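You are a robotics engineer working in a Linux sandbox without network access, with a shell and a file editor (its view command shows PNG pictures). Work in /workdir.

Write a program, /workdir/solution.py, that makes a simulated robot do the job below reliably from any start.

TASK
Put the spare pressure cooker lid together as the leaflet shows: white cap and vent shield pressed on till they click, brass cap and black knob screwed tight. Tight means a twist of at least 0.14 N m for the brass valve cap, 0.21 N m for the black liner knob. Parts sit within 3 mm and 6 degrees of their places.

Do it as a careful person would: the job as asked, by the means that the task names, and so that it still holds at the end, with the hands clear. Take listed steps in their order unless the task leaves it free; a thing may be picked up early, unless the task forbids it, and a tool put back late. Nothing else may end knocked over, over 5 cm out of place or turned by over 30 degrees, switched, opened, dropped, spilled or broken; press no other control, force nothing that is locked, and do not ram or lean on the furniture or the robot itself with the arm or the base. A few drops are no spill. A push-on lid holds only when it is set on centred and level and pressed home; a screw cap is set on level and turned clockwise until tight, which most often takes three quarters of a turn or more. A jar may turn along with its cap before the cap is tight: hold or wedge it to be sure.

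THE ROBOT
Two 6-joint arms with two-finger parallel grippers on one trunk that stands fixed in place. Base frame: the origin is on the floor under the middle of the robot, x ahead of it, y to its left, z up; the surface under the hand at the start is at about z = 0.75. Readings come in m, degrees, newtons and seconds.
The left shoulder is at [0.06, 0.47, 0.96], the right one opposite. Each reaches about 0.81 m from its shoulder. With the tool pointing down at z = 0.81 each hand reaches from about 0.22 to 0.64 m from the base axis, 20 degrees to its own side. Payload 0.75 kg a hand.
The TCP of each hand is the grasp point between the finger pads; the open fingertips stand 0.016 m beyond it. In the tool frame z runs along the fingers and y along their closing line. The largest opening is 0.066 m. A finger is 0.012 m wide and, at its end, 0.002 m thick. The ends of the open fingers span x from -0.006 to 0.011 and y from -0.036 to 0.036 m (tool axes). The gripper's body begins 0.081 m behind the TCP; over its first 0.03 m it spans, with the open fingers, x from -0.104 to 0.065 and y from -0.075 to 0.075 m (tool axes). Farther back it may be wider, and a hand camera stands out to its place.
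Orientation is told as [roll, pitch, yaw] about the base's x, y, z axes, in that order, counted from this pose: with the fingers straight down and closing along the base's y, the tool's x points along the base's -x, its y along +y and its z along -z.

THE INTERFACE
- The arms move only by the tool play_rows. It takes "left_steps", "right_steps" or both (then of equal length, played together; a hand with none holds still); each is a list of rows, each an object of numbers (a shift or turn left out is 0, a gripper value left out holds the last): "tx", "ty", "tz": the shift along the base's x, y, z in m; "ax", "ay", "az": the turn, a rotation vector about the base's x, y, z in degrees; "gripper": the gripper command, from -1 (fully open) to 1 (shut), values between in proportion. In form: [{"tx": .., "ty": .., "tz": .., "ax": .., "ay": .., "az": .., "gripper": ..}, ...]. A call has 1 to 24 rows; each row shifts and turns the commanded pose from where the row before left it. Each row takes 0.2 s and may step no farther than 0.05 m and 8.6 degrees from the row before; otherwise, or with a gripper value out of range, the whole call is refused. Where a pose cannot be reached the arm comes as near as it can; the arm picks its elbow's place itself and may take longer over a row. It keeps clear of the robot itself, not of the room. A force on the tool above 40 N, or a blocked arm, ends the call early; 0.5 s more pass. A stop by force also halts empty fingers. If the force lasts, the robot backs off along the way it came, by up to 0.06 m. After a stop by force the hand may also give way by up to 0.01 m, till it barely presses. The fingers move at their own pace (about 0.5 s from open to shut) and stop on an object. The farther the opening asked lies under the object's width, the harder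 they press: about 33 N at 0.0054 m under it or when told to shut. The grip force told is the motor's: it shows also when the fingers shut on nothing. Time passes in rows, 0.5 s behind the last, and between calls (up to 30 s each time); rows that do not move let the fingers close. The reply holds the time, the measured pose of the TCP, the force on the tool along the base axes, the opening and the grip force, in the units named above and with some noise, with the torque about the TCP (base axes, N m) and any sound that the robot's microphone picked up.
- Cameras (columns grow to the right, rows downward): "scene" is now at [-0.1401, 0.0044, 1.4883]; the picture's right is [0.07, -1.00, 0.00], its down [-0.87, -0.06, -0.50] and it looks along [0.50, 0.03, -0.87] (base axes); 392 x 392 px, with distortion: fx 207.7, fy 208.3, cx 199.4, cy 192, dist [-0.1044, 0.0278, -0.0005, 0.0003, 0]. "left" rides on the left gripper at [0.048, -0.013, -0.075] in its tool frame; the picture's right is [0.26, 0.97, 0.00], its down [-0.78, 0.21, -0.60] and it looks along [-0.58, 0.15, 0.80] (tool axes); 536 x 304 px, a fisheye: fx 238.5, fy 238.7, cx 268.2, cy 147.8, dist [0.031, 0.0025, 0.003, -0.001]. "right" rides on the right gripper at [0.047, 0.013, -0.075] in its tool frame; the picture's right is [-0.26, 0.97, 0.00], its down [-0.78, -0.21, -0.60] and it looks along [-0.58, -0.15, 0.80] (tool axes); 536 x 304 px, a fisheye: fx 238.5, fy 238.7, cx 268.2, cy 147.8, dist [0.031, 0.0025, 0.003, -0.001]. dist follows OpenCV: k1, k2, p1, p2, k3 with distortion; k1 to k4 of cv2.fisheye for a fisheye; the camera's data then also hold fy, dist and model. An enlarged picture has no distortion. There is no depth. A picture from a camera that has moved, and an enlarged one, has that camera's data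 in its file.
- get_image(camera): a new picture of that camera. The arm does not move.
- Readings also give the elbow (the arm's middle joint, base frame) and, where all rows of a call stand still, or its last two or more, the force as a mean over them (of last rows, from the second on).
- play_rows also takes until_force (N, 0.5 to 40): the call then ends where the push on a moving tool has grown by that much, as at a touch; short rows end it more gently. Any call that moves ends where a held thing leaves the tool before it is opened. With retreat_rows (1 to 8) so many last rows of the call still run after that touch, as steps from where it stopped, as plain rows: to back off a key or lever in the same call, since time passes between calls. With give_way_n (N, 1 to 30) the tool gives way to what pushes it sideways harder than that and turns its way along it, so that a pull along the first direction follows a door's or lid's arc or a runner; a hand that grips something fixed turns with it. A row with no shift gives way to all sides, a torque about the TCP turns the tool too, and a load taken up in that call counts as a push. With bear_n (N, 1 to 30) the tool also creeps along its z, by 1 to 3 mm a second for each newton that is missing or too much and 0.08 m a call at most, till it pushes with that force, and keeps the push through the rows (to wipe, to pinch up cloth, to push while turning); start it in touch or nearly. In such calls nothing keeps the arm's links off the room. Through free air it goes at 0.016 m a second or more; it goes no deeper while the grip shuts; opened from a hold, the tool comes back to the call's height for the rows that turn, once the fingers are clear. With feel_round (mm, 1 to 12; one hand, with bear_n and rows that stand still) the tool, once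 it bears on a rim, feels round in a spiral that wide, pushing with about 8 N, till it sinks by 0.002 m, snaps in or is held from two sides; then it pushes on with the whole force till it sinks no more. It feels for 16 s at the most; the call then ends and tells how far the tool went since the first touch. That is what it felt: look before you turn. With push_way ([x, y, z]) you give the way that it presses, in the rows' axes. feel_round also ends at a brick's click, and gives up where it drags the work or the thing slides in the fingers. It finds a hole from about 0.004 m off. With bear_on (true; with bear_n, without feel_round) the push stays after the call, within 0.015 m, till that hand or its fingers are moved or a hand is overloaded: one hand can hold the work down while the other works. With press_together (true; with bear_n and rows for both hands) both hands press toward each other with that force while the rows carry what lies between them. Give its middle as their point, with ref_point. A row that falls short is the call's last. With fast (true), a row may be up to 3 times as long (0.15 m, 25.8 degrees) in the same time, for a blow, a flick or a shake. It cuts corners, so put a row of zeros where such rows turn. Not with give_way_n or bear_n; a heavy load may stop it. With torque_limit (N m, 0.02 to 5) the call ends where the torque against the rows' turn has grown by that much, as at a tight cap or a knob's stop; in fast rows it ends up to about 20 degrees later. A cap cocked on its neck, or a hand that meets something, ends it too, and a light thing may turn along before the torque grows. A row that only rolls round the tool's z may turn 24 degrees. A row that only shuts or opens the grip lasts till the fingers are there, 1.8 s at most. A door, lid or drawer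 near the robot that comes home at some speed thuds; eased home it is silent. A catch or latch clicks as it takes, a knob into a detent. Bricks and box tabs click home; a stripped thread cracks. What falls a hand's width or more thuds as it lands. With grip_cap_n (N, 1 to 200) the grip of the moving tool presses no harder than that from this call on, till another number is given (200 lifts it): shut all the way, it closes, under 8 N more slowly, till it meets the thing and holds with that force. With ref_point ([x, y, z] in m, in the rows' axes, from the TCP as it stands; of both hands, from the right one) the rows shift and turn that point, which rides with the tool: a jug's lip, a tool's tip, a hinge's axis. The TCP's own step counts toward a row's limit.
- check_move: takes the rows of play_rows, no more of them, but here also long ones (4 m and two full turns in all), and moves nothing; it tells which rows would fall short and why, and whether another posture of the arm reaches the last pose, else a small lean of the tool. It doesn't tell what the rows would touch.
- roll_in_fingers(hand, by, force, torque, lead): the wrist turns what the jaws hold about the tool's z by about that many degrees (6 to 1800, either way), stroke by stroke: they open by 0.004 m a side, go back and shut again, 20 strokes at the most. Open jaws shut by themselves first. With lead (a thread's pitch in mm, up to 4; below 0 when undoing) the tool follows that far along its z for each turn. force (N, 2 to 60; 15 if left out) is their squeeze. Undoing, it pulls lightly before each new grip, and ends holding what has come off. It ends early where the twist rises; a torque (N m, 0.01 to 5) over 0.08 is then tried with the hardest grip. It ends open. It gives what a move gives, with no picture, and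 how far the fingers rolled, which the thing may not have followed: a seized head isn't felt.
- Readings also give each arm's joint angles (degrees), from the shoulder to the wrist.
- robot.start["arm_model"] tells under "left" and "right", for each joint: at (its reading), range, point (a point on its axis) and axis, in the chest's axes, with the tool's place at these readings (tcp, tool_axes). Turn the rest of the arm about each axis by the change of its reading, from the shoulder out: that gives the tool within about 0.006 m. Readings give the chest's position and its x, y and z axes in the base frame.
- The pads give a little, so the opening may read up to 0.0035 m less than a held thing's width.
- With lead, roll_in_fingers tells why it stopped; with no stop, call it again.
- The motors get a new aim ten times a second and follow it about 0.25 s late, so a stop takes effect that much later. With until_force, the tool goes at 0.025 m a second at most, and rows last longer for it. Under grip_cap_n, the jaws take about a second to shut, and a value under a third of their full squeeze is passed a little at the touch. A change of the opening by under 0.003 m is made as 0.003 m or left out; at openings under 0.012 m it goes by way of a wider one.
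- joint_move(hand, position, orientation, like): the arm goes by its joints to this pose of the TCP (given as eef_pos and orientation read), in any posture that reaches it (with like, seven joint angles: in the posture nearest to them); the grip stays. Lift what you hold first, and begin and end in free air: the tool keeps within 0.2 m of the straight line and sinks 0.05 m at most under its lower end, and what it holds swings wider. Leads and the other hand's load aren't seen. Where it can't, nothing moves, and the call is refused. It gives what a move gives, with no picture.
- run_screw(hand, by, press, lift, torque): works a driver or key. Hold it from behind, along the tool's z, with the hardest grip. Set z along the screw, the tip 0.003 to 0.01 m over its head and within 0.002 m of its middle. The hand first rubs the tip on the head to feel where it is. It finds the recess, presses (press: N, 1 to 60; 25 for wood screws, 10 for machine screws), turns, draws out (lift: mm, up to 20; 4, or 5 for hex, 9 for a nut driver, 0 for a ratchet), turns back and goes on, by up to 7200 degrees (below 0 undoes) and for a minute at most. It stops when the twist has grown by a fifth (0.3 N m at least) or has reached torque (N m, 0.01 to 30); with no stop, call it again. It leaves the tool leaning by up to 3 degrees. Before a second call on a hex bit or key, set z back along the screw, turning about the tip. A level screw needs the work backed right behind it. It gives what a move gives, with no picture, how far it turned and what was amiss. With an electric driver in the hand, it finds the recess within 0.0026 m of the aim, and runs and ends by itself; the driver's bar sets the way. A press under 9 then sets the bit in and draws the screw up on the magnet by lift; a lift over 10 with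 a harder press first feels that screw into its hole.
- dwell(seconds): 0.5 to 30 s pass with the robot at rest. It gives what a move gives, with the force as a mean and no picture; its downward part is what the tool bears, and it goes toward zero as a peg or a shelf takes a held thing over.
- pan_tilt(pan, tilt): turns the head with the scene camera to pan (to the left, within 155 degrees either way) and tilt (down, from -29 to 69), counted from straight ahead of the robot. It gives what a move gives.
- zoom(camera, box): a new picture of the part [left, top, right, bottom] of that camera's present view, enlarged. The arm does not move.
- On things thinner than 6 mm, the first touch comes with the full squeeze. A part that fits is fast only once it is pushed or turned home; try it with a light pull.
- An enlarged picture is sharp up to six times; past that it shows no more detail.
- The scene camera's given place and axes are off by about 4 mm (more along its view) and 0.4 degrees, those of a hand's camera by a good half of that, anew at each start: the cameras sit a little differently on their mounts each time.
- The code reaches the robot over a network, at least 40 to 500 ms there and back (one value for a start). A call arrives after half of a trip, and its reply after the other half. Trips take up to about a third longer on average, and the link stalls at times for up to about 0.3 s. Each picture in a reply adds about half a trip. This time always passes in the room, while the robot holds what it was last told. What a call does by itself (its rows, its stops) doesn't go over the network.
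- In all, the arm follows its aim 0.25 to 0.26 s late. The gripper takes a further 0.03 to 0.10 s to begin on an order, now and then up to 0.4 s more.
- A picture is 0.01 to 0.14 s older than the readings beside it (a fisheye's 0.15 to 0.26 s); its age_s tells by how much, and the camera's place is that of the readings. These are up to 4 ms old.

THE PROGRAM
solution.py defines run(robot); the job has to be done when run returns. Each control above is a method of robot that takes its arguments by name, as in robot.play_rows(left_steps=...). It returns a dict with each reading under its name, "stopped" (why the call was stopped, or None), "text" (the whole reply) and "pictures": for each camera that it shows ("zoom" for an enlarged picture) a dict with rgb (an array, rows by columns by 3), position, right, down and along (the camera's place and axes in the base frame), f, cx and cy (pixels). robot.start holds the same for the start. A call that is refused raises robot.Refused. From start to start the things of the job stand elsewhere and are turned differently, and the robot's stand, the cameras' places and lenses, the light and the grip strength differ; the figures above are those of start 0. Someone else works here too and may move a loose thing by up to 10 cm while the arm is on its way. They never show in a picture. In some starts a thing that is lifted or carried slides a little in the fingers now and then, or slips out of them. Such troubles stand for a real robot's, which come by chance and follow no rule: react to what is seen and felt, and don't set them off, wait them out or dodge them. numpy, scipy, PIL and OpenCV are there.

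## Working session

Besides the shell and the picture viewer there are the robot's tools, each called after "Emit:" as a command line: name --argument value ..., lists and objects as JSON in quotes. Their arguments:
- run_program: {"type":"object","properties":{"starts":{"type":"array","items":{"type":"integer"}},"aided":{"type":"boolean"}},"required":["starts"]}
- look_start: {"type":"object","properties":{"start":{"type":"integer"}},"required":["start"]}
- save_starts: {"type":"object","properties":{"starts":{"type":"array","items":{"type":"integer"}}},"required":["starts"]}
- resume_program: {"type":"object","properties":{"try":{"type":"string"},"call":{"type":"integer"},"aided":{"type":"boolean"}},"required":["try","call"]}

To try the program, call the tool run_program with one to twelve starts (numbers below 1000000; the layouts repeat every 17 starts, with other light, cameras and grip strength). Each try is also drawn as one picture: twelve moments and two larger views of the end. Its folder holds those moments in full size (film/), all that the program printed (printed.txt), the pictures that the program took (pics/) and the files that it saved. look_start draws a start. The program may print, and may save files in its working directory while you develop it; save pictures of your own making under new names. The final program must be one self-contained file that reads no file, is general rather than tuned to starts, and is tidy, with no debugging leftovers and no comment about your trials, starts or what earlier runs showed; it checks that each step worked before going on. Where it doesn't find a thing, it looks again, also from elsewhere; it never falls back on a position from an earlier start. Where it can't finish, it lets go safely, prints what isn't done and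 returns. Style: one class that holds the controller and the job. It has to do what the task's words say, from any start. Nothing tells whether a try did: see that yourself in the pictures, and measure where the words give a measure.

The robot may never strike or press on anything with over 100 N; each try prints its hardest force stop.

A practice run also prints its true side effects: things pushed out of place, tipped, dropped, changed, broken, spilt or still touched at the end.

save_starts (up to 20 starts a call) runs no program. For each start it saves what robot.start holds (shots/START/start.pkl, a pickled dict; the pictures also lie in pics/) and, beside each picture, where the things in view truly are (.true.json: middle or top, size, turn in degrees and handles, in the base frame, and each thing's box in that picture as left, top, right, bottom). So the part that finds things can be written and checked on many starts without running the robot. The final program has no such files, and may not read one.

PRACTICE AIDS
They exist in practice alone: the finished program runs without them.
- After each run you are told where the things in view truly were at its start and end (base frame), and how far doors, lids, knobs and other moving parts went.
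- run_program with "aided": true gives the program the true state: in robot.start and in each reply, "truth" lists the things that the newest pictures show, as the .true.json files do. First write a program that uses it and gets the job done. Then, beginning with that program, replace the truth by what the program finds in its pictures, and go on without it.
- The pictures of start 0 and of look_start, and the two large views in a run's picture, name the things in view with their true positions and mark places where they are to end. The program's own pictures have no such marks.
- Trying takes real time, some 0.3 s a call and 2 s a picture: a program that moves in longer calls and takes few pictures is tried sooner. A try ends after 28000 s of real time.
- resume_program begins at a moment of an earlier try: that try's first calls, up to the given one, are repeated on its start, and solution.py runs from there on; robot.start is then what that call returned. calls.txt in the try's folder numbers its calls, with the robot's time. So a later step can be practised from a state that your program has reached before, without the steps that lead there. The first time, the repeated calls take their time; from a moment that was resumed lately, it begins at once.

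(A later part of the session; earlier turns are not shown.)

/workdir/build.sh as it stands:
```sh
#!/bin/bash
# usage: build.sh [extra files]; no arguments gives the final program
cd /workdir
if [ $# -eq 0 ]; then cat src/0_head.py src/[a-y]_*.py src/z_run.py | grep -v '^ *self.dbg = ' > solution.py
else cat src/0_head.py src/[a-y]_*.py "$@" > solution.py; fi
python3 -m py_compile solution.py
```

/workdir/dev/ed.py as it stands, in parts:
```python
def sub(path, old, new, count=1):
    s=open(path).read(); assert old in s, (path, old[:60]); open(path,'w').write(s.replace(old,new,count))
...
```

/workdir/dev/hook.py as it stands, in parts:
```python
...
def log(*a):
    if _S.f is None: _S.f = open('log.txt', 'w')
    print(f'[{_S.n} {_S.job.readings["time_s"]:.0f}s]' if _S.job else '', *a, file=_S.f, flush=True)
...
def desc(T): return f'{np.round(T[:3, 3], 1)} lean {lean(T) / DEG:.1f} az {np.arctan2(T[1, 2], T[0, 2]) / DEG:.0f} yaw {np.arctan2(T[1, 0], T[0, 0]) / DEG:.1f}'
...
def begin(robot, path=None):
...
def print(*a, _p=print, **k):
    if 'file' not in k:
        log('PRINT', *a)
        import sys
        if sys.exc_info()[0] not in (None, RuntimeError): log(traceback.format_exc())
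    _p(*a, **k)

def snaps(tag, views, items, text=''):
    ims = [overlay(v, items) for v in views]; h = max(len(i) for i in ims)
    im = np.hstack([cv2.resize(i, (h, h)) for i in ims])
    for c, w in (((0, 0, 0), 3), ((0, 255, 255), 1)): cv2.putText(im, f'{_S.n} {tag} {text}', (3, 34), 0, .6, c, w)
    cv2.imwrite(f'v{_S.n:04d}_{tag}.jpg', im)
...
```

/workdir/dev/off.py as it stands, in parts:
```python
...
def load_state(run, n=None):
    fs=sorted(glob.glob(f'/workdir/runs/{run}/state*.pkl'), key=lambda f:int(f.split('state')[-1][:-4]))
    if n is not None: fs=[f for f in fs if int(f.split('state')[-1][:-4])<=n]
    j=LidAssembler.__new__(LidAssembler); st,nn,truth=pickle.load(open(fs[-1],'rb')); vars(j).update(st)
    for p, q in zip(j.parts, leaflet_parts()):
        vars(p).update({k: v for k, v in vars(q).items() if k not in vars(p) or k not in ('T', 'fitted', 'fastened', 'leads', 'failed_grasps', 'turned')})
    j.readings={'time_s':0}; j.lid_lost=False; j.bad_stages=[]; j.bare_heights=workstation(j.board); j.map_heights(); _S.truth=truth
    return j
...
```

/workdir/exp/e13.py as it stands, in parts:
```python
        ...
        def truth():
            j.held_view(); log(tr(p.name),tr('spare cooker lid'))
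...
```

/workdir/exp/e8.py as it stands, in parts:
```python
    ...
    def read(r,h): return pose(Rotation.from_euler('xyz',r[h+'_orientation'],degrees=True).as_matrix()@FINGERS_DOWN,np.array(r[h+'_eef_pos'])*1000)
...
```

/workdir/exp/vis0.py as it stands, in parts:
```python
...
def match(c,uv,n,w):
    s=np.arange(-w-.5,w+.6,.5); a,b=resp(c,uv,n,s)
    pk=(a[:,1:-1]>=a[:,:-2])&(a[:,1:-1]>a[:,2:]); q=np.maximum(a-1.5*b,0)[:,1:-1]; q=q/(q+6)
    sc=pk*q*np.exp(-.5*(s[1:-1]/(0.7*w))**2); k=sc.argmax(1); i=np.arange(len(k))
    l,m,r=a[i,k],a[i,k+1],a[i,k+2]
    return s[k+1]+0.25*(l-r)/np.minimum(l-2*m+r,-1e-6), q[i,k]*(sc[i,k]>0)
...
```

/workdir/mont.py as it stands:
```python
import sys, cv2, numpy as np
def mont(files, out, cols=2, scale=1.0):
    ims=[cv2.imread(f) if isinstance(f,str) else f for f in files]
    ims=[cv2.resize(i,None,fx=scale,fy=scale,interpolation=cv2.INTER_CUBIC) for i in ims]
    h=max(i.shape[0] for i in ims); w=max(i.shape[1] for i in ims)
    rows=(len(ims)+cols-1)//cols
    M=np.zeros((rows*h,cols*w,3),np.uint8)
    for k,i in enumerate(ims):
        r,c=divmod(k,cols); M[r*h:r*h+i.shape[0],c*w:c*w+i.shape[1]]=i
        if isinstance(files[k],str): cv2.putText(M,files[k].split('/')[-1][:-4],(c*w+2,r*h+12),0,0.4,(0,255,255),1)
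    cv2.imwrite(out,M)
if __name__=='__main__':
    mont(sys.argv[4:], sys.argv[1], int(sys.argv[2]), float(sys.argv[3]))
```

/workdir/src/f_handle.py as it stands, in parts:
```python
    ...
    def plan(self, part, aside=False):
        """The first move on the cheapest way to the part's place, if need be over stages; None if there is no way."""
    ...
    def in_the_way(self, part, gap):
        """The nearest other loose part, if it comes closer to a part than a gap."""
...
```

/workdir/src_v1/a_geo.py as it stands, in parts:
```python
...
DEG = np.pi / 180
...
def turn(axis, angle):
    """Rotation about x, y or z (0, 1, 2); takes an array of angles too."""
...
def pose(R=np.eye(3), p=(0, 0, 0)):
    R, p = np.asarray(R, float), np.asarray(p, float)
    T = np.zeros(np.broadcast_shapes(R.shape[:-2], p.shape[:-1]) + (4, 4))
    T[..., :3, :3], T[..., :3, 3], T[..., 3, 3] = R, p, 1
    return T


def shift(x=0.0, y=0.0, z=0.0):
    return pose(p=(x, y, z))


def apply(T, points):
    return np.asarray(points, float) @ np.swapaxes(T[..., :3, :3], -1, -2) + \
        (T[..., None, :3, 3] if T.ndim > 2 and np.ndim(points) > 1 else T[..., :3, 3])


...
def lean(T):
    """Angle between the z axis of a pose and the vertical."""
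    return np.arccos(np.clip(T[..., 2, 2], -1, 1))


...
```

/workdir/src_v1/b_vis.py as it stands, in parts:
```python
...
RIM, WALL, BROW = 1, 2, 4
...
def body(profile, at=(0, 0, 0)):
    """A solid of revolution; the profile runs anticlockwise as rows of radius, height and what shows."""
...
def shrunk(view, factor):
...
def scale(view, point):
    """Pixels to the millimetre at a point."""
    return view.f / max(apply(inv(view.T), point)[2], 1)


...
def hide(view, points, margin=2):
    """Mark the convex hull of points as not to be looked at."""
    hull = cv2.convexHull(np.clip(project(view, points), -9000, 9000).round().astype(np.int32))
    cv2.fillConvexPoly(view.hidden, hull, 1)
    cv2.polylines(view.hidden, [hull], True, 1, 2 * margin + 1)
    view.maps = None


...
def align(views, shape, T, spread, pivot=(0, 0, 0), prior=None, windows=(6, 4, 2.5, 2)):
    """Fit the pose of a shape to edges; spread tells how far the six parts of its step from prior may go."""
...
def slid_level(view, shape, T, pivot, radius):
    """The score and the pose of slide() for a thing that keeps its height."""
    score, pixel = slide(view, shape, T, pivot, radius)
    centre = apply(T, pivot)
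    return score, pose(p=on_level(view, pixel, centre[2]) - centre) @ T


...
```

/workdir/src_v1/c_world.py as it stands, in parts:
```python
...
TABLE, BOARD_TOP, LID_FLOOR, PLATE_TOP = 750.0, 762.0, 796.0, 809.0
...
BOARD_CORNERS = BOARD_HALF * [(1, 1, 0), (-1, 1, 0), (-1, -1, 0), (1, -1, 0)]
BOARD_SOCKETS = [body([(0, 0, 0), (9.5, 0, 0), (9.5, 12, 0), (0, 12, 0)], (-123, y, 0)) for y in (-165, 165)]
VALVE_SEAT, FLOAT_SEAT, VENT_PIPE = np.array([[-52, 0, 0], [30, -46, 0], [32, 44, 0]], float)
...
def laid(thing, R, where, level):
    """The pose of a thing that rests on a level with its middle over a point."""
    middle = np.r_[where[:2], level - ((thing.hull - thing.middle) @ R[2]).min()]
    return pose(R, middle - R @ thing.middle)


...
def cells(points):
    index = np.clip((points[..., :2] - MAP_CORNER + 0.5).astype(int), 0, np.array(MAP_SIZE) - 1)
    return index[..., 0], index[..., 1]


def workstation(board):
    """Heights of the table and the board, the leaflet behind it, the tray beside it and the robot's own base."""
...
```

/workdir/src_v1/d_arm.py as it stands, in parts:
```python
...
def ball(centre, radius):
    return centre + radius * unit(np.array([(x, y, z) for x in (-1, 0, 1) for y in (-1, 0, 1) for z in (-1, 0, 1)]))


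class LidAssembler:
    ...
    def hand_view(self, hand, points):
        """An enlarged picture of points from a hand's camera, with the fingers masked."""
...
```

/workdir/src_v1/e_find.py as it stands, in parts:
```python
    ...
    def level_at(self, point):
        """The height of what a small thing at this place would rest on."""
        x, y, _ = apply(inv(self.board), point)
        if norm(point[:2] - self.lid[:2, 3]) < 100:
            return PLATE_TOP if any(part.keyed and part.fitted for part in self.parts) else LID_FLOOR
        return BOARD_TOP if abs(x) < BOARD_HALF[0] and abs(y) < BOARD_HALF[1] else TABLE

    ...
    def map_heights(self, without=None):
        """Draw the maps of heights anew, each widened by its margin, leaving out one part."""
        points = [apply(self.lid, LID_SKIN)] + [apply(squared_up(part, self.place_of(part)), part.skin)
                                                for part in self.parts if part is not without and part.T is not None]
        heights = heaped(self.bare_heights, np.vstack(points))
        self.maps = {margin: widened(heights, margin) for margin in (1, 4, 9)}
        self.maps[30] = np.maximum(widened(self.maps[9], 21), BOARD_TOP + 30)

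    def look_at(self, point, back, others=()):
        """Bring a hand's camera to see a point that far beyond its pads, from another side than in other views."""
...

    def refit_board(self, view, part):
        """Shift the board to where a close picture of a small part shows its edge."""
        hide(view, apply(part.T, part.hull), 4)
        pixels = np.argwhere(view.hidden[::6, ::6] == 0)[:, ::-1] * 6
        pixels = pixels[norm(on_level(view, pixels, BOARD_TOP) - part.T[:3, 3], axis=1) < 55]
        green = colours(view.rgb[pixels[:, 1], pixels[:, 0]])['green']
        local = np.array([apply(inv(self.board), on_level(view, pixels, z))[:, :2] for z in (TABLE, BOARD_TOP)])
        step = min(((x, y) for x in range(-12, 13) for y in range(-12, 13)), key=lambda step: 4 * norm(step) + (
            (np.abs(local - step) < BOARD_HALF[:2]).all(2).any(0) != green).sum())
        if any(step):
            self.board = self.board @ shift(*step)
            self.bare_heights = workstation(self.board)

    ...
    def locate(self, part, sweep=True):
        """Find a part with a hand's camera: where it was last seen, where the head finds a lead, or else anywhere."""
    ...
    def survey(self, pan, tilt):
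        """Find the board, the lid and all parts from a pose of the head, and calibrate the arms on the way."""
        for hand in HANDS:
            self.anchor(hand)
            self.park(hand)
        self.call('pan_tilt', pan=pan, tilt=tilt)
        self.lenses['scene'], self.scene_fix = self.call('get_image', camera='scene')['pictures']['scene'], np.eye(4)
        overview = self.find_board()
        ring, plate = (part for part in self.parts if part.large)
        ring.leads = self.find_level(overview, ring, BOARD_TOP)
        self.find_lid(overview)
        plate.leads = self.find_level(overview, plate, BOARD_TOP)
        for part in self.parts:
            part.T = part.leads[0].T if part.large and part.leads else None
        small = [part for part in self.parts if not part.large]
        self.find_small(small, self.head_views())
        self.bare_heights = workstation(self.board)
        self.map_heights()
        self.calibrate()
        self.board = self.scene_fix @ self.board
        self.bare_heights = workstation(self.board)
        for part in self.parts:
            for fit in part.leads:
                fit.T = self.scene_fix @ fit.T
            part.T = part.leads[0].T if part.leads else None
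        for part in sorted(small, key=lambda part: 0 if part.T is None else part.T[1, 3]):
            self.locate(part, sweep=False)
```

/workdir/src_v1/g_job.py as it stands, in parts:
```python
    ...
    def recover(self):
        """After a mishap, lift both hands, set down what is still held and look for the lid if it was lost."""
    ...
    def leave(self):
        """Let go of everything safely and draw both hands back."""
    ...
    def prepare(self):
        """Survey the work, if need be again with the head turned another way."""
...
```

View /workdir/tmp/m.jpg

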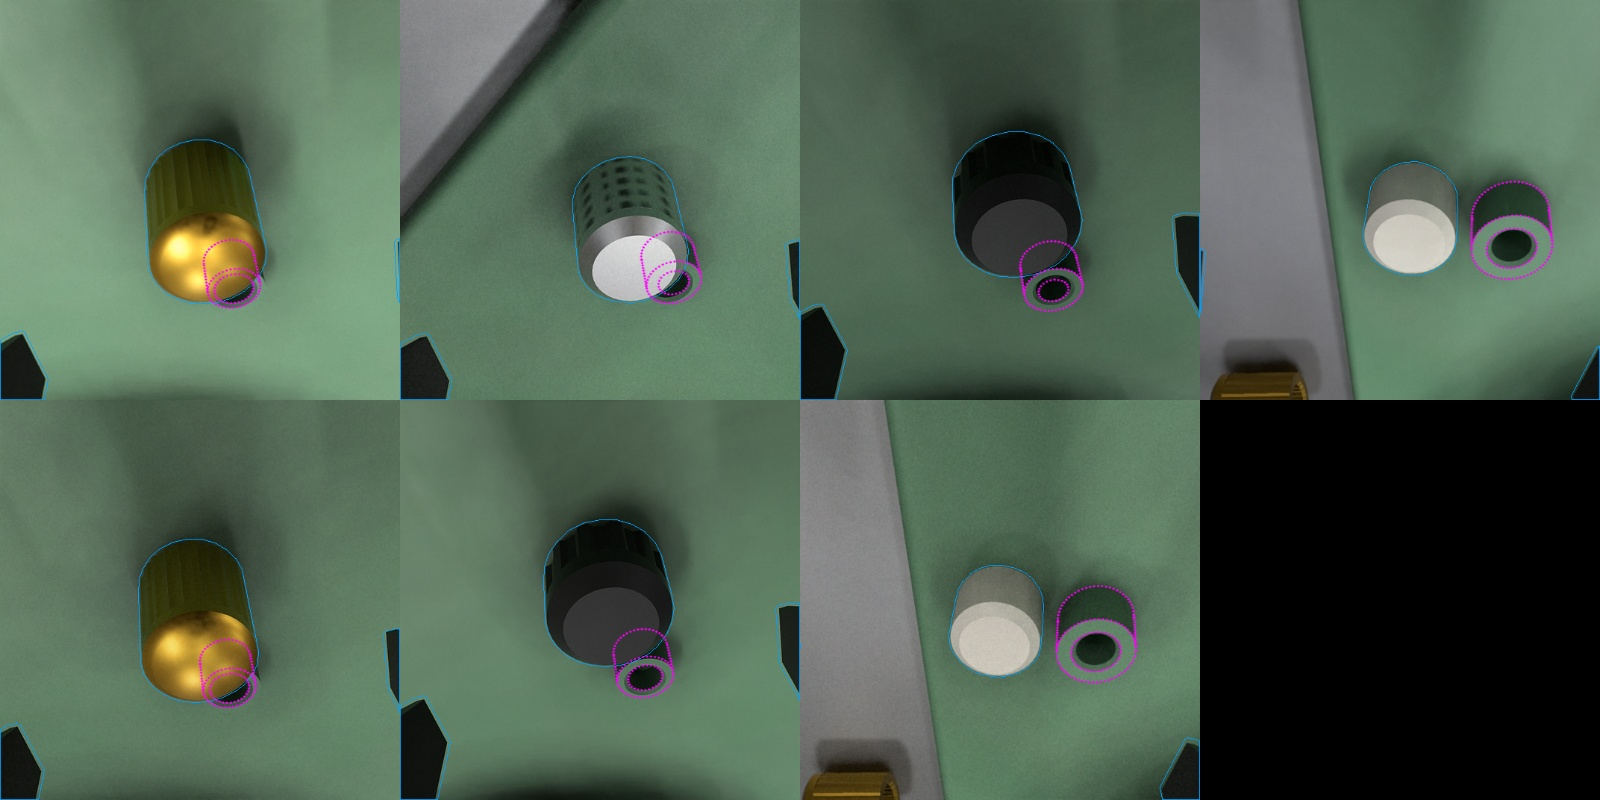

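```bash
cd /workdir; python3 - <<'E'
import glob,re,numpy as np
n=0;tot=0
for run in sorted(glob.glob('runs/0[34]*')):
    try: L=open(run+'/log.txt').read().splitlines()
    except: continue
    last={};taken=set(); 
    if not any('SURVEYED' in l for l in L): continue
    tot+=1
    for l in L:
        m=re.match(r'\[(\d+) .*\] inspect (.*?) (True|False).*truth \[(.*?)\] tilt (\S+) yaw (\S+)',l)
        if m:
            p=np.array(m[4].split(),float)
            if m[2] in last and m[2] not in taken and np.linalg.norm(p-last[m[2]][0])>8:
                print(run,m[1],m[2],last[m[2]],'->',p,m[5],'d',np.linalg.norm(p-last[m[2]][0]).round()); n+=1
            last[m[2]]=(p,m[5]); cur=m[2]
        if 'fingers 0.0' in l: taken.add(cur)
print(n,tot)
E
cat tmp/plans.py; grep -c INFEASIBLE runs/043_*/log.txt; nproc
```

```text
runs/033_start75 390 vent shield (array([ 353., -229.,  762.]), '0') -> [ 344. -165.  762.] 0 d 65.0
runs/035_start84 507 black knob (array([ 435., -501.,  767.]), '32') -> [ 416. -569.  760.] 0 d 71.0
runs/035_start91 446 sealing ring (array([587., 192., 772.]), '0') -> [540. 177. 772.] 0 d 49.0
runs/039_start118 447 sealing ring (array([599., 295., 772.]), '0') -> [569. 255. 772.] 0 d 50.0
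runs/041_start121 469 sealing ring (array([661., 367., 772.]), '0') -> [614. 353. 772.] 0 d 49.0
runs/041_start128 482 sealing ring (array([558., 363., 772.]), '0') -> [530. 327. 772.] 0 d 46.0
runs/041_start129 100 red float (array([373., -20., 756.]), '90') -> [294.  29. 756.] 90 d 93.0
runs/043_start140 443 sealing ring (array([573., 381., 772.]), '0') -> [582. 337. 772.] 0 d 45.0
runs/043_start143 91 red float (array([479.,  32., 774.]), '0') -> [435.  -2. 774.] 180 d 56.0
9 64
exec(open('/workdir/dev/off.py').read())
new=GRIPPER_BODY.copy()
old=np.array([[x, y, z] for z, half, count in ((-81, 75, 11), (-145, 30, 3)) for x in np.linspace(-104, 65, 13) for y in np.linspace(-half, half, count)])
print(len(old),len(new))
seen=set()
for run in sorted(glob.glob('/workdir/runs/03[59]_*'))[::-1]:
    run=run.split('/')[-1]; lay=int(run.split('start')[1])%17
    if lay in seen or lay%2!=int(sys.argv[1]): continue
    seen.add(lay)
    n=min(int(f.split('state')[-1][:-4]) for f in glob.glob(f'/workdir/runs/{run}/state*.pkl'))
    out=[]
    for GRIPPER_BODY in (old,new):
        j=load_state(run,n); row=[]
        for p in j.parts:
            if p.T is None: row.append('?'); p.T=j.seat(p); p.fitted=True; continue
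            s=''
            for k in range(4):
                m=j.plan(p)
                if m is None: s+='X'; break
                g=m.grasp; s+=f"{m.hand[0]}{np.arctan2(np.hypot(*g[:2, 2]), -g[2, 2]) / DEG * -np.sign(g[2, 0]):.0f}"
                if m.last: break
                p.T=m.goal; p.used_stages.append(m.goal[:3,3])
            p.fitted=True; row.append(s)
        out.append(row)
    print(lay,run,' '.join(a if a==b else f'[{a}>{b}]' for a,b in zip(*out)),flush=True)
runs/043_start1003/log.txt:0
runs/043_start1005/log.txt:1
runs/043_start1006/log.txt:0
runs/043_start138/log.txt:0
runs/043_start139/log.txt:0
runs/043_start140/log.txt:0
runs/043_start143/log.txt:0
runs/043_start145/log.txt:0
runs/043_start146/log.txt:0
runs/043_start148/log.txt:0
runs/043_start150/log.txt:0
runs/043_start151/log.txt:0
2
```

```bash
cd /workdir; cp -r src src_bak7; cat dev/ed.py; sed -n '/def sight_lid/,$p' src/d_arm.py; sed -n 1,25p src/e_find.py; grep INFEASIBLE runs/043_start1005/log.txt
```

```text
def sub(path, old, new, count=1):
    s=open(path).read(); assert old in s, (path, old[:60]); open(path,'w').write(s.replace(old,new,count))
def between(path, a, b, new):
    s=open(path).read(); i=s.index(a); k=s.index(b,i) if b else len(s); open(path,'w').write(s[:i]+new+s[k:])
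A='src/a_geo.py'; B='src/b_vis.py'; C='src/c_world.py'; P='src/c_zplan.py'; D='src/d_arm.py'; E='src/e_find.py'; F='src/f_handle.py'; G='src/g_job.py'; H='dev/hook.py'
    def sight_lid(self, view, doubt):
        """The lid's pose as one picture shows it, given the angle by which the camera may be off."""
        shape, look = self.lid_shape(), self.lid[:3, 3] - view.T[:3, 3]
        small, spread = shrunk(view, 1.1 / scale(view, self.lid[:3, 3])), [30] * 3 + [5 * DEG] * 3
        grid = 2.5 * DEG * np.arange(-int(doubt / (2.5 * DEG)), int(doubt / (2.5 * DEG)) + 1)
        starts = [slid_round(small, shape, moved(self.lid, np.r_[look * far, unit(look) * roll]), (0, 0, 0),
                             int(2 * doubt * small.f) + 4) for roll in grid for far in grid]
        fits = [align([small], shape, T, spread, windows=(5, 3, 2)) for _, T in sorted(starts, key=lambda s: -s[0])[:3]]
        rough, fits = max(fits, key=lambda fit: fit.score).T, []
        for far in (0, -0.03, 0.03):   # the walls lie so close that one is easily taken for the next
            T = align([view], LID_FITTINGS, pose(p=look * far) @ rough, spread, windows=(5, 3, 2)).T
            for start in (T, pose(p=look * far) @ rough):
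                fits.append(align([view], shape, start, spread, windows=(4, 3, 2, 2)))
        return max(fits, key=lambda fit: fit.score)

    def solve_calibration(self, sightings, first_guess):
        """The joints' reading errors and the lid's place that explain all sightings of the lid."""
        usual = np.r_[np.zeros(6), 0.6, 0.8, 1.0] * DEG
        spread = np.r_[0.7, 0.7, 0.7, 2.5, 2.5, 3.5, 0.5, 0.8, 1.5] * DEG

        def lid_at(x):
            return pose(turn(2, x[20]), (x[18], x[19], LID_FLOOR))

        def misfit(x):
            errors = dict(zip(HANDS, (x[:9], x[9:18])))
            rows = [(errors[hand] - usual) / spread for hand in HANDS] + [(x[18:20] - first_guess[:2, 3]) / 6]
            for seen in sightings:
                off = difference(self.true_pose(seen.hand, seen.view.q, errors[seen.hand]) @ seen.T, lid_at(x))
                rows.append(off / np.r_[np.full(3, 0.8), np.full(3, 0.4 * DEG)] / (1 if seen.score > 0.48 else 4))
            return np.concatenate(rows)

        yaw = np.arctan2(self.lid[1, 0], self.lid[0, 0])
        start = np.r_[self.arms['left'].errors, self.arms['right'].errors, self.lid[:2, 3], yaw]
        best = least_squares(misfit, start, loss='soft_l1', f_scale=2, x_scale=np.r_[spread, spread, 5, 5, DEG],
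                             max_nfev=15)
        self.arms['left'].errors, self.arms['right'].errors = best.x[:9], best.x[9:18]
        return lid_at(best.x)

    def calibrate(self):
        """Let each hand look at the lid from several postures, to learn how its readings differ from the truth."""
        sightings, first_guess = [], self.lid
        for hand, side in zip(HANDS, (1, -1)):
            for y in (150, 50, 250):
                self.go(hand, pose(tool_axes(-side * 60 * DEG, 0), (260, side * y, 900)))
                self.gains[hand] = np.ones(3)
                if self.calibrate_mount(hand):
                    break
            views = []
            for q in self.sighting_postures(hand, 7):
                self.go(hand, forward(hand, q)[0])
                view = self.hand_view(hand, apply(self.lid, ball(0, 150) * (1, 1, 0.2)))
                fit = self.sight_lid(view, (7.5 if not views else 3 if len(views) < 3 else 2) * DEG)
                if fit.score > 0.3:
                    views.append(view)
                    sightings.append(SimpleNamespace(hand=hand, view=view, score=fit.score, T=inv(view.tool) @ fit.T))
                    self.lid = self.solve_calibration(sightings, first_guess)
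            if len(views) < 4:
                raise RuntimeError(f'the {hand} hand could not make out the lid')
            for seen in sightings[-len(views):]:   # an early fit may have caught the wrong edges
                tool = self.true_pose(hand, seen.view.q)
                seen.view.T = tool @ self.arms[hand].mount
                fit = align([seen.view], self.lid_shape(), self.lid, [30] * 3 + [5 * DEG] * 3, windows=(5, 3, 2, 2))
                if fit.score > seen.score:
                    seen.score, seen.T = fit.score, inv(tool) @ fit.T
            self.lid = self.solve_calibration(sightings, first_guess)
            floor = apply(self.lid, [(r * np.cos(a), r * np.sin(a), 0) for r in (25, 80) for a in range(44)])
            self.gains[hand] = np.median([tint(view, floor) for view in views], 0)
        self.scene_fix, self.lid_home = pose(p=self.lid[:3, 3] - first_guess[:3, 3]), self.lid[:3, 3]

    # Finding things

    def loose_parts(self):
        return [part for part in self.parts if not part.fitted]

    def level_at(self, point):
        """The height of what a small thing at this place would rest on."""
        x, y, _ = apply(inv(self.board), point)
        if norm(point[:2] - self.lid[:2, 3]) < 100:
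            return PLATE_TOP if any(part.keyed and part.fitted for part in self.parts) else LID_FLOOR
        return BOARD_TOP if abs(x) < BOARD_HALF[0] and abs(y) < BOARD_HALF[1] else TABLE

    def find_board(self):
        field = np.array([[x, y, BOARD_TOP] for x in (200, 800) for y in (-720, 720)])
        bare_table = [(x, y, TABLE) for x in (240, 280) for y in range(-300, 301, 20)]
        self.gains['scene'] = tint(self.scene_view(field), bare_table)
        view = self.scene_view(field)
        green = cv2.morphologyEx(colours(view.rgb)['green'].astype(np.uint8), cv2.MORPH_OPEN, np.ones((2, 2)))
        _, labels, stats, _ = cv2.connectedComponentsWithStats(green)
        if len(stats) < 2:
            raise RuntimeError('the green board is not in sight')
        points = on_level(view, np.argwhere(labels == 1 + stats[1:, cv2.CC_STAT_AREA].argmax())[:, ::-1], BOARD_TOP)
        centre, sides, angle = cv2.minAreaRect(points[:, :2].astype(np.float32))
        yaw = wrap(2 * (angle * DEG + (sides[0] > sides[1]) * np.pi / 2)) / 2
[712 1304s] INFEASIBLE black knob 28 best 1.5 awk [0.85] 0.690368782934019 q [ 66.  52.  83. -39.  89. 138.] tips 6.2 body -40.0 off plan [-0.1  0.8 -0.1  4.9 -0.9  0.1]
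```

```bash
cd /workdir; python3 - <<'E'
exec(open('dev/ed.py').read())
sub(C,"BOARD_SOCKETS = [body([(0, 0, 0), (9.5, 0, 0), (9.5, 12, 0), (0, 12, 0)], (-123, y, 0)) for y in (-165, 165)]",
"""BOARD_SOCKETS = [body([(0, 0, 0), (9, 0, RIM | WALL), (9, 12, RIM), (mouth, 12, RIM), (0, 11, 0)], at)
                 for mouth, at in ((6.3, (-110, -165, 0)), (5.4, (-125, 150, 0)))]""")
sub(E,'''    def refit_board(self, view, part):''','''    def sight_sockets(self):
        """Shift the board to where the hands' cameras see its sockets."""
        steps = []
        for socket in BOARD_SOCKETS:
            at = apply(self.board, socket.at)
            view = shrunk_to(self.hand_view(self.look_at(at, 55), ball(at, 40)), at, 4)
            for part in self.parts:
                if part.T is not None and part.colour != 'blue':
                    hide(view, apply(part.T, part.hull))
            start = slid_level(view, [socket], self.board, socket.at, int(15 * scale(view, at)))[1]
            fit = align([view], [socket], start, [3, 3, 1] + [0.5 * DEG] * 3, socket.at)
            self.dbg = [view], fit, socket
            if fit.score > 0.4 and fit.seen > 0.5:
                steps.append(apply(fit.T, socket.at)[:2] - at[:2])
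        if steps:
            self.board = shift(*np.mean(steps, 0)) @ self.board
            self.bare_heights = workstation(self.board)

    def refit_board(self, view, part):''')
sub(E,"view = shrunk_to(self.hand_view(self.look_at(at, 55), ball(at, 40)), at, 4)","view = self.hand_view(self.look_at(at, 55), ball(at, 40))\n            view = shrunk(view, 4 / scale(view, at))")
sub(E,'''        for part in sorted(small, key=lambda part: 0 if part.T is None else part.T[1, 3]):
            self.locate(part, sweep=False)''','''        for part in sorted(small, key=lambda part: 0 if part.T is None else part.T[1, 3]):
            self.locate(part, sweep=False)
        self.map_heights()
        self.sight_sockets()''')
E
cat > exp/sock.py <<'E'
def run(robot):
    j = begin(robot)
    old = align
    def spy(views, shape, *a, **k):
        f = old(views, shape, *a, **k)
        if isinstance(shape, list) and len(shape) == 1 and any(shape[0] is s for s in BOARD_SOCKETS):
            c = np.array(_S.truth['green prep board']['centre']) * 1000
            log('SOCKET', round(f.score, 2), round(f.seen, 2), (apply(f.T, shape[0].at) - c - shape[0].at).round(1))
            snaps('sock', views, [(shape, f.T)], f'{f.score:.2f} {f.seen:.2f}')
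        return f
    globals()['align'] = spy
    j.prepare()
    log('BOARD', desc(j.board), _S.truth['green prep board']['centre'], desc(j.lid))
    j.leave()
E
./build.sh dev/hook.py exp/sock.py; cat exp/full.py; cat src/z_run.py
```

```text
def run(robot):
    begin(robot).assemble()


def run(robot):
    LidAssembler(robot).assemble()
```

Emit:
run_program --starts '[153,161,162,163,160,155]' --aided true

```text
start 153: the program ran to its end; ended at 208 s after 94 calls; force stops 0; side effects: none; picture: runs/044_start153/film.png
truly, at the start (base frame, m): red float middle [0.37, 0.121, 0.762], turned -53.0 degrees; safety valve plunger middle [0.347, -0.219, 0.763], turned -154.0 degrees; blue sealing ring middle [0.603, 0.408, 0.772], turned 79.0 degrees; aluminum liner plate middle [0.648, -0.308, 0.771], turned -8.0 degrees; white float cap middle [0.395, 0.038, 0.769], turned 148.0 degrees; brass valve cap middle [0.456, -0.164, 0.776], turned 66.0 degrees; vent shield middle [0.347, -0.237, 0.762], turned 35.0 degrees; black liner knob middle [0.366, -0.382, 0.76], turned -46.0 degrees; spare cooker lid middle [0.538, 0.03, 0.797], turned -90.0 degrees; green prep board middle [0.563, 0.03, 0.762], turned -90.0 degrees
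truly, at the end (base frame, m): red float middle [0.37, 0.121, 0.762], turned -53.0 degrees; safety valve plunger middle [0.347, -0.219, 0.763], turned -154.0 degrees; blue sealing ring middle [0.603, 0.408, 0.772], turned 79.0 degrees; aluminum liner plate middle [0.648, -0.308, 0.771], turned -8.0 degrees; white float cap middle [0.395, 0.038, 0.769], turned 148.0 degrees; brass valve cap middle [0.456, -0.164, 0.776], turned 66.0 degrees; vent shield middle [0.347, -0.237, 0.762], turned 35.0 degrees; black liner knob middle [0.366, -0.382, 0.76], turned -46.0 degrees; tray divider middle [0.373, 0.791, 0.788], turned -90.0 degrees; tray divider middle [0.338, 0.791, 0.788], turned -90.0 degrees

start 161: the program ran to its end; ended at 209 s after 92 calls; force stops 0; side effects: none; picture: runs/044_start161/film.png
truly, at the start (base frame, m): red float middle [0.337, 0.018, 0.762], turned -12.0 degrees; safety valve plunger middle [0.359, -0.123, 0.763], turned 50.0 degrees; blue sealing ring middle [0.598, 0.185, 0.772], turned 165.0 degrees; aluminum liner plate middle [0.61, -0.441, 0.771], turned 142.0 degrees; white float cap middle [0.396, -0.119, 0.769], turned -134.0 degrees; brass valve cap middle [0.371, -0.3, 0.763], turned 86.0 degrees; vent shield middle [0.43, -0.23, 0.774], turned -128.0 degrees; black liner knob middle [0.367, -0.411, 0.76], turned 7.0 degrees; spare cooker lid middle [0.538, -0.07, 0.797], turned -90.0 degrees; green prep board middle [0.563, -0.07, 0.762], turned -90.0 degrees
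truly, at the end (base frame, m): red float middle [0.337, 0.018, 0.762], turned -12.0 degrees; safety valve plunger middle [0.359, -0.123, 0.763], turned 50.0 degrees; blue sealing ring middle [0.598, 0.185, 0.772], turned 165.0 degrees; aluminum liner plate middle [0.61, -0.441, 0.771], turned 142.0 degrees; white float cap middle [0.396, -0.119, 0.769], turned -134.0 degrees; brass valve cap middle [0.371, -0.3, 0.763], turned 86.0 degrees; vent shield middle [0.43, -0.23, 0.774], turned -128.0 degrees; black liner knob middle [0.367, -0.411, 0.76], turned 7.0 degrees; tray divider middle [0.373, 0.691, 0.788], turned -90.0 degrees; tray divider middle [0.338, 0.691, 0.788], turned -90.0 degrees; linen tray middle [0.583, 0.691, 0.775], turned -90.0 degrees

start 162: the program ran to its end; ended at 220 s after 99 calls; force stops 0; side effects: none; picture: runs/044_start162/film.png
truly, at the start (base frame, m): red float middle [0.355, 0.22, 0.762], turned -163.0 degrees; safety valve plunger middle [0.368, -0.183, 0.755], turned 87.0 degrees; blue sealing ring middle [0.558, 0.363, 0.772], turned -117.0 degrees; aluminum liner plate middle [0.608, -0.304, 0.771], turned 101.0 degrees; white float cap middle [0.401, 0.08, 0.769], turned 110.0 degrees; brass valve cap middle [0.356, 0.025, 0.764], turned 92.0 degrees; vent shield middle [0.357, -0.264, 0.762], turned -61.0 degrees; black liner knob middle [0.457, -0.167, 0.772], turned 141.0 degrees; spare cooker lid middle [0.538, 0.03, 0.797], turned -90.0 degrees; green prep board middle [0.563, 0.03, 0.762], turned -90.0 degrees
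truly, at the end (base frame, m): red float middle [0.355, 0.22, 0.762], turned -163.0 degrees; safety valve plunger middle [0.368, -0.183, 0.755], turned 87.0 degrees; blue sealing ring middle [0.558, 0.363, 0.772], turned -117.0 degrees; aluminum liner plate middle [0.608, -0.304, 0.771], turned 101.0 degrees; white float cap middle [0.401, 0.08, 0.769], turned 110.0 degrees; brass valve cap middle [0.356, 0.025, 0.764], turned 92.0 degrees; vent shield middle [0.357, -0.264, 0.762], turned -61.0 degrees; black liner knob middle [0.477, -0.247, 0.772], turned 140.0 degrees; tray divider middle [0.373, 0.791, 0.788], turned -90.0 degrees; tray divider middle [0.338, 0.791, 0.788], turned -90.0 degrees

start 163: the program ran to its end; ended at 242 s after 96 calls; force stops 0; side effects: none; picture: runs/044_start163/film.png
truly, at the start (base frame, m): red float middle [0.373, -0.02, 0.756], turned 93.0 degrees; safety valve plunger middle [0.381, 0.039, 0.763], turned 77.0 degrees; blue sealing ring middle [0.569, 0.405, 0.772], turned -81.0 degrees; aluminum liner plate middle [0.642, -0.252, 0.771], turned -1.0 degrees; white float cap middle [0.415, 0.183, 0.769], turned 122.0 degrees; brass valve cap middle [0.36, 0.096, 0.763], turned -84.0 degrees; vent shield middle [0.342, -0.106, 0.762], turned 168.0 degrees; black liner knob middle [0.349, -0.295, 0.76], turned 152.0 degrees; spare cooker lid middle [0.538, 0.03, 0.797], turned -90.0 degrees; green prep board middle [0.563, 0.03, 0.762], turned -90.0 degrees
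truly, at the end (base frame, m): red float middle [0.373, -0.02, 0.756], turned 93.0 degrees; safety valve plunger middle [0.381, 0.039, 0.763], turned 77.0 degrees; blue sealing ring middle [0.569, 0.405, 0.772], turned -81.0 degrees; aluminum liner plate middle [0.642, -0.252, 0.771], turned -1.0 degrees; white float cap middle [0.415, 0.183, 0.769], turned 122.0 degrees; brass valve cap middle [0.36, 0.096, 0.763], turned -84.0 degrees; vent shield middle [0.342, -0.106, 0.762], turned 168.0 degrees; black liner knob middle [0.349, -0.295, 0.76], turned 152.0 degrees; tray divider middle [0.373, 0.791, 0.788], turned -90.0 degrees; tray divider middle [0.338, 0.791, 0.788], turned -90.0 degrees

start 160: the program ran to its end; ended at 222 s after 104 calls; force stops 0; side effects: none; picture: runs/044_start160/film.png
truly, at the start (base frame, m): red float middle [0.479, 0.032, 0.774], turned -16.0 degrees; safety valve plunger middle [0.515, -0.011, 0.775], turned 36.0 degrees; blue sealing ring middle [0.611, 0.181, 0.772], turned 12.0 degrees; aluminum liner plate middle [0.628, -0.392, 0.771], turned -89.0 degrees; white float cap middle [0.345, -0.117, 0.76], turned -115.0 degrees; brass valve cap middle [0.4, -0.506, 0.776], turned 86.0 degrees; vent shield middle [0.353, -0.229, 0.762], turned -165.0 degrees; black liner knob middle [0.406, -0.366, 0.772], turned 168.0 degrees; spare cooker lid middle [0.538, -0.17, 0.797], turned -90.0 degrees; green prep board middle [0.563, -0.17, 0.762], turned -90.0 degrees
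truly, at the end (base frame, m): red float middle [0.479, 0.032, 0.774], turned -16.0 degrees; safety valve plunger middle [0.515, -0.011, 0.775], turned 36.0 degrees; blue sealing ring middle [0.611, 0.181, 0.772], turned 12.0 degrees; aluminum liner plate middle [0.628, -0.392, 0.771], turned -89.0 degrees; white float cap middle [0.345, -0.117, 0.76], turned -115.0 degrees; brass valve cap middle [0.482, -0.495, 0.776], turned 93.0 degrees; vent shield middle [0.353, -0.229, 0.762], turned -165.0 degrees; black liner knob middle [0.406, -0.366, 0.772], turned 168.0 degrees; tray divider middle [0.373, 0.591, 0.788], turned -90.0 degrees; tray divider middle [0.338, 0.591, 0.788], turned -90.0 degrees; linen tray middle [0.583, 0.591, 0.775], turned -90.0 degrees

start 155: the program ran to its end; ended at 276 s after 94 calls; force stops 0; side effects: none; picture: runs/044_start155/film.png
truly, at the start (base frame, m): red float middle [0.341, 0.161, 0.762], turned 95.0 degrees; safety valve plunger middle [0.423, -0.325, 0.775], turned 126.0 degrees; blue sealing ring middle [0.661, 0.367, 0.772], turned 90.0 degrees; aluminum liner plate middle [0.585, -0.216, 0.771], turned -82.0 degrees; white float cap middle [0.356, 0.26, 0.757], turned -56.0 degrees; brass valve cap middle [0.36, -0.128, 0.763], turned 89.0 degrees; vent shield middle [0.379, -0.364, 0.762], turned 127.0 degrees; black liner knob middle [0.444, -0.44, 0.76], turned 176.0 degrees; spare cooker lid middle [0.538, 0.03, 0.797], turned -90.0 degrees; green prep board middle [0.563, 0.03, 0.762], turned -90.0 degrees
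truly, at the end (base frame, m): red float middle [0.341, 0.161, 0.762], turned 95.0 degrees; safety valve plunger middle [0.423, -0.325, 0.775], turned 126.0 degrees; blue sealing ring middle [0.661, 0.367, 0.772], turned 90.0 degrees; aluminum liner plate middle [0.585, -0.216, 0.771], turned -82.0 degrees; white float cap middle [0.356, 0.26, 0.757], turned -56.0 degrees; brass valve cap middle [0.36, -0.128, 0.763], turned 89.0 degrees; vent shield middle [0.379, -0.364, 0.762], turned 127.0 degrees; black liner knob middle [0.444, -0.44, 0.76], turned 176.0 degrees; tray divider middle [0.373, 0.791, 0.788], turned -90.0 degrees; tray divider middle [0.338, 0.791, 0.788], turned -90.0 degrees
```

```bash
cd /workdir; grep -h "SOCKET\|BOARD\|PRINT\|False" runs/044_*/log.txt | cut -c1-200; python3 mont.py tmp/m.jpg 6 0.8 runs/044_*/v*_sock.jpg
```

```text
[86 186s] SOCKET 0.54 0.96 [ 2.6 -1.2 -0.1]
[90 199s] SOCKET 0.59 1.0 [ 1.8 -1.6  1.1]
[90 199s] BOARD [565.3  27.3 761.9] lean 0.0 az -174 yaw -0.6 [0.563, 0.03, 0.762] [540.4  29.9 796. ] lean 0.0 az 0 yaw 0.0
[86 250s] SOCKET 0.46 1.0 [ 5.8  0.4 -0.2]
[90 264s] SOCKET 0.59 1.0 [ 5.3 -0.1  0.7]
[90 264s] BOARD [568.5  30.5 761.9] lean 0.0 az 159 yaw 0.2 [0.563, 0.03, 0.762] [543.4  30.9 796. ] lean 0.0 az 0 yaw 0.1
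[62 133s] inspect brass cap False (truth [ 482. -495.  776.] tilt 0 yaw 93.0 @62)
[65 142s] inspect brass cap False (truth [ 482. -495.  776.] tilt 0 yaw 93.0 @65)
[96 203s] SOCKET 0.47 1.0 [ 1.2  3.5 -0.2]
[99 210s] SOCKET 0.63 1.0 [0.  4.  0.5]
[99 210s] BOARD [ 563.5 -165.1  761.8] lean 0.0 az 176 yaw 0.6 [0.563, -0.17, 0.762] [ 538.8 -166.5  796. ] lean 0.0 az 0 yaw -0.0
[82 185s] SOCKET 0.44 0.55 [ 1.9 -1.4 -0. ]
[87 199s] SOCKET 0.57 1.0 [ 1.8 -2.   0.9]
[87 199s] BOARD [564.8 -71.  761.9] lean 0.0 az -3 yaw 0.4 [0.563, -0.07, 0.762] [539.1 -71.3 796. ] lean 0.0 az 0 yaw -0.0
[89 194s] SOCKET 0.53 0.86 [-4.   3.5 -0.1]
[94 208s] SOCKET 0.62 1.0 [-4.   2.7  1. ]
[94 208s] BOARD [559.   33.2 762. ] lean 0.0 az -102 yaw 0.0 [0.563, 0.03, 0.762] [533.8  34.2 796. ] lean 0.0 az 0 yaw 0.2
[87 217s] SOCKET 0.44 1.0 [2.2 3.3 0.2]
[92 231s] SOCKET 0.57 1.0 [-0.4 -1.3  1. ]
[92 231s] BOARD [563.8  32.1 761.8] lean 0.0 az -42 yaw 0.5 [0.563, 0.03, 0.762] [539.6  32.  796. ] lean 0.0 az 0 yaw 0.2
```

View /workdir/tmp/m.jpg

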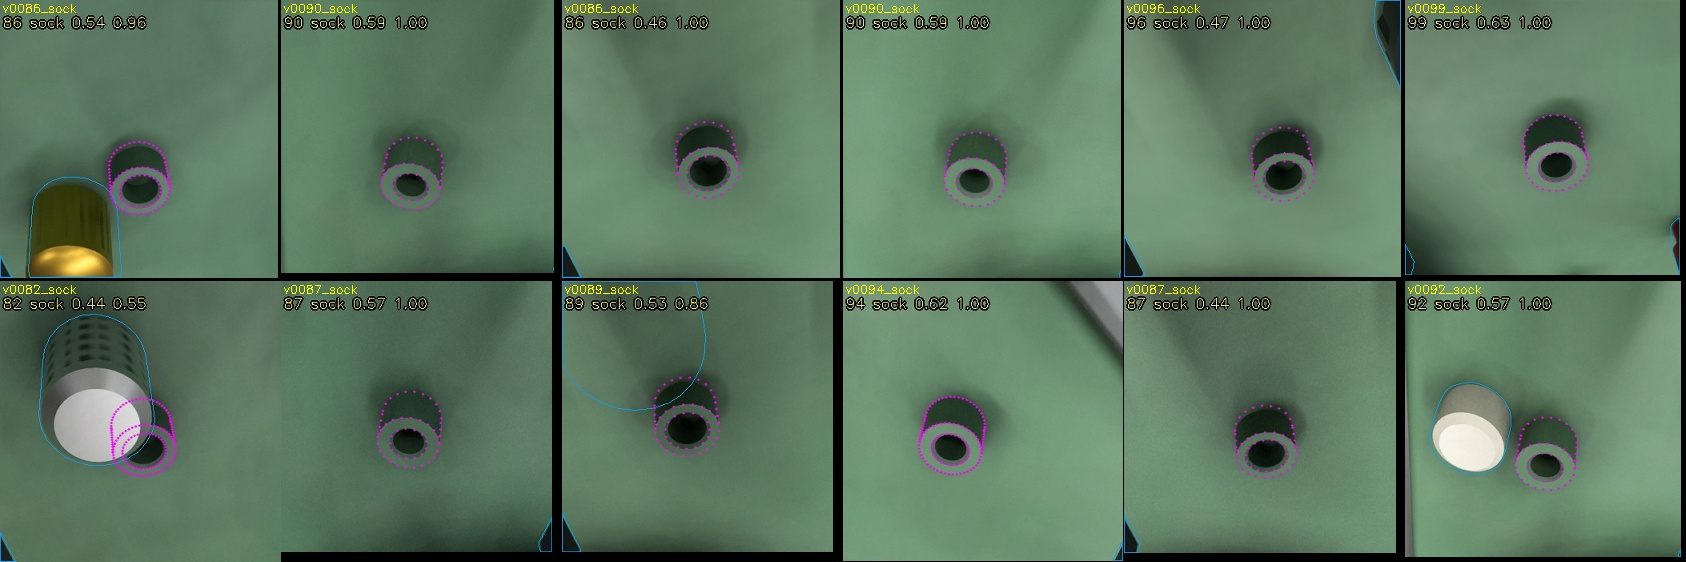

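```bash
cd /workdir; sed -i 's/if fit.score > 0.4 and fit.seen > 0.5:/if fit.score > 0.35 and fit.seen > 0.5:/' src/e_find.py; ./build.sh dev/hook.py exp/full.py; cat > tmp/mc.py <<'E'
import os
os.environ['OMP_NUM_THREADS']=os.environ['OPENBLAS_NUM_THREADS']='1'
exec(open('/workdir/dev/off.py').read())
cv2.setNumThreads(1)
log=lambda *a: None
runs={}
for run in sorted(glob.glob('/workdir/runs/03[59]_*')+glob.glob('/workdir/runs/04[13]_*')):
    if glob.glob(run+'/state*.pkl'): runs[int(run.split('start')[1])%17]=run.split('/')[-1]
def fresh(lay):
    run=runs[lay]; n=min(int(f.split('state')[-1][:-4]) for f in glob.glob(f'/workdir/runs/{run}/state*.pkl'))
    j=load_state(run,n); j.board=pose(p=(j.lid[0,3]+25,j.lid[1,3],762)); j.bare_heights=workstation(j.board)
    for p in j.parts:
        if p.T is not None: p.T=laid(p,p.T[:3,:3],apply(p.T,p.middle),j.level_at(apply(p.T,p.middle)))
    return j
def chain(j,part):
    s=''
    for _ in range(7):
        move, moving = j.plan(part), part
        other = j.in_the_way(part, 5 if move else 50)
        if other and (not move or part.radius < other.radius < 50):
            aside = j.plan(other, aside=True)
            move, moving = (aside, other) if aside else (move, part)
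        if not move: return s+'X'
        s+=move.hand[0] if moving is part else 'a'
        if move.last: return s
        moving.T=move.goal; moving.used_stages.append(move.goal[:3,3])
    return s+'X'
def sample_case(seed):
    rng=np.random.default_rng(seed); lay=int(rng.integers(17)); j=fresh(lay); k=int(rng.integers(8)); p=j.parts[k]
    if any(q.T is None for q in j.parts): return None
    for q in j.parts[:k]: q.fitted=True
    j.map_heights(without=p); c=apply(p.T,p.middle)
    for _ in range(200):
        a=rng.uniform(0,6.283); at=c+rng.uniform(40,100)*np.array([np.cos(a),np.sin(a),0])
        R=turn(2,rng.uniform(-.6,.6))@p.T[:3,:3]
        if not p.large and rng.random()<.15: R=turn(2,rng.uniform(0,6.283))@turn(1,rng.choice([0,90,180])*DEG)
        level=j.level_at(at)
        if level>=LID_FLOOR or at[0]<230: continue
        T=laid(p,R,at,level)
        h=j.maps[4][cells(apply(T,p.skin[::7]))]
        if h.max()>level+.5 or (j.maps[1][cells(apply(T,p.skin[::7]))]>level-1).mean()<.8: continue
        p.T=T; return lay,j,p
if __name__=='__main__':
    t=time.time(); n=0
    for seed in range(int(sys.argv[1]),100000,2):
        if time.time()-t>float(sys.argv[2]): break
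        c=sample_case(seed)
        if not c: continue
        lay,j,p=c; T=p.T; n+=1
        s=chain(j,p)
        print(seed,lay,p.name,apply(T,p.middle).round(),round(lean(T)/DEG),'lid',j.lid[:2,3].round(),s,flush=True)
E
(python3 tmp/mc.py 0 540 > tmp/mc0.txt 2>&1 &) ; python3 tmp/mc.py 1 540 > tmp/mc1.txt 2>&1; sleep 15; cat tmp/mc0.txt tmp/mc1.txt | wc -l; grep -h X tmp/mc[01].txt; cat tmp/mc[01].txt | awk '{print $NF}' | sort | uniq -c
```

```text
822
12 10 plunger [410.   8. 767.] 90 lid [541.  30.] X
61 7 plunger [616.  -9. 775.] 1 lid [ 539. -167.] X
      2 X
    210 l
     22 ll
     37 lr
    400 r
     87 rl
     52 rr
     10 rrl
      2 rrr
```

```bash
cd /workdir; cat exp/r109.py; cat > exp/r143.py <<'E'
def run(robot):
    j = begin(robot, '/workdir/runs/043_start143/state80.pkl')
    j.recover()
    j.map_heights()
    j.sight_sockets()
    for part in j.parts[:2]:
        j.fit(part)
    j.leave()
E
./build.sh dev/hook.py exp/r143.py
```

```text
def _nudge(s, r, h, T, *a, **k):
    arm = s.arms[h]; q = s.read_joints(h)
    log('   nudge', (r / DU).round(1), 'want-q', ((s.joints_for(h, T) - q) / DEG).round(2), 'aim-q', ((arm.aim - q) / DEG).round(2), 'way', arm.way, 'bias', (np.where(arm.way > 0, *arm.bias) / DEG).round(2), forces(s, h))
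wrap_method('nudge', _nudge)
def run(robot):
    j = begin(robot, '/workdir/runs/039_start109/state134.pkl')
    j.fit(j.parts[1])
```

Emit:
resume_program --try "043_start143" --call 86 --aided true

```text
start 143: the program ran to its end; ended at 587 s after 208 calls; force stops 0; side effects: none; picture: runs/045_start143/film.png
truly, at the start (base frame, m): red float middle [0.479, 0.032, 0.774], turned -16.0 degrees; safety valve plunger middle [0.515, -0.011, 0.775], turned 35.0 degrees; blue sealing ring middle [0.611, 0.181, 0.772], turned 12.0 degrees; aluminum liner plate middle [0.628, -0.392, 0.771], turned -90.0 degrees; white float cap middle [0.345, -0.117, 0.76], turned -115.0 degrees; brass valve cap middle [0.4, -0.506, 0.776], turned 86.0 degrees; vent shield middle [0.353, -0.229, 0.762], turned -165.0 degrees; black liner knob middle [0.406, -0.366, 0.772], turned 168.0 degrees; spare cooker lid middle [0.538, -0.17, 0.797], turned -90.0 degrees; green prep board middle [0.563, -0.17, 0.762], turned -90.0 degrees
truly, at the end (base frame, m): red float middle [0.568, -0.216, 0.811], turned 176.0 degrees; safety valve plunger middle [0.515, -0.011, 0.775], turned 35.0 degrees; blue sealing ring middle [0.611, 0.181, 0.772], turned 12.0 degrees; aluminum liner plate middle [0.628, -0.392, 0.771], turned -90.0 degrees; white float cap middle [0.568, -0.216, 0.823], turned -49.0 degrees; brass valve cap middle [0.4, -0.506, 0.776], turned 86.0 degrees; vent shield middle [0.353, -0.229, 0.762], turned -165.0 degrees; black liner knob middle [0.406, -0.366, 0.772], turned 168.0 degrees; tray divider middle [0.373, 0.591, 0.788], turned -90.0 degrees; tray divider middle [0.338, 0.591, 0.788], turned -90.0 degrees; linen tray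 middle [0.583, 0.591, 0.775], turned -90.0 degrees
```

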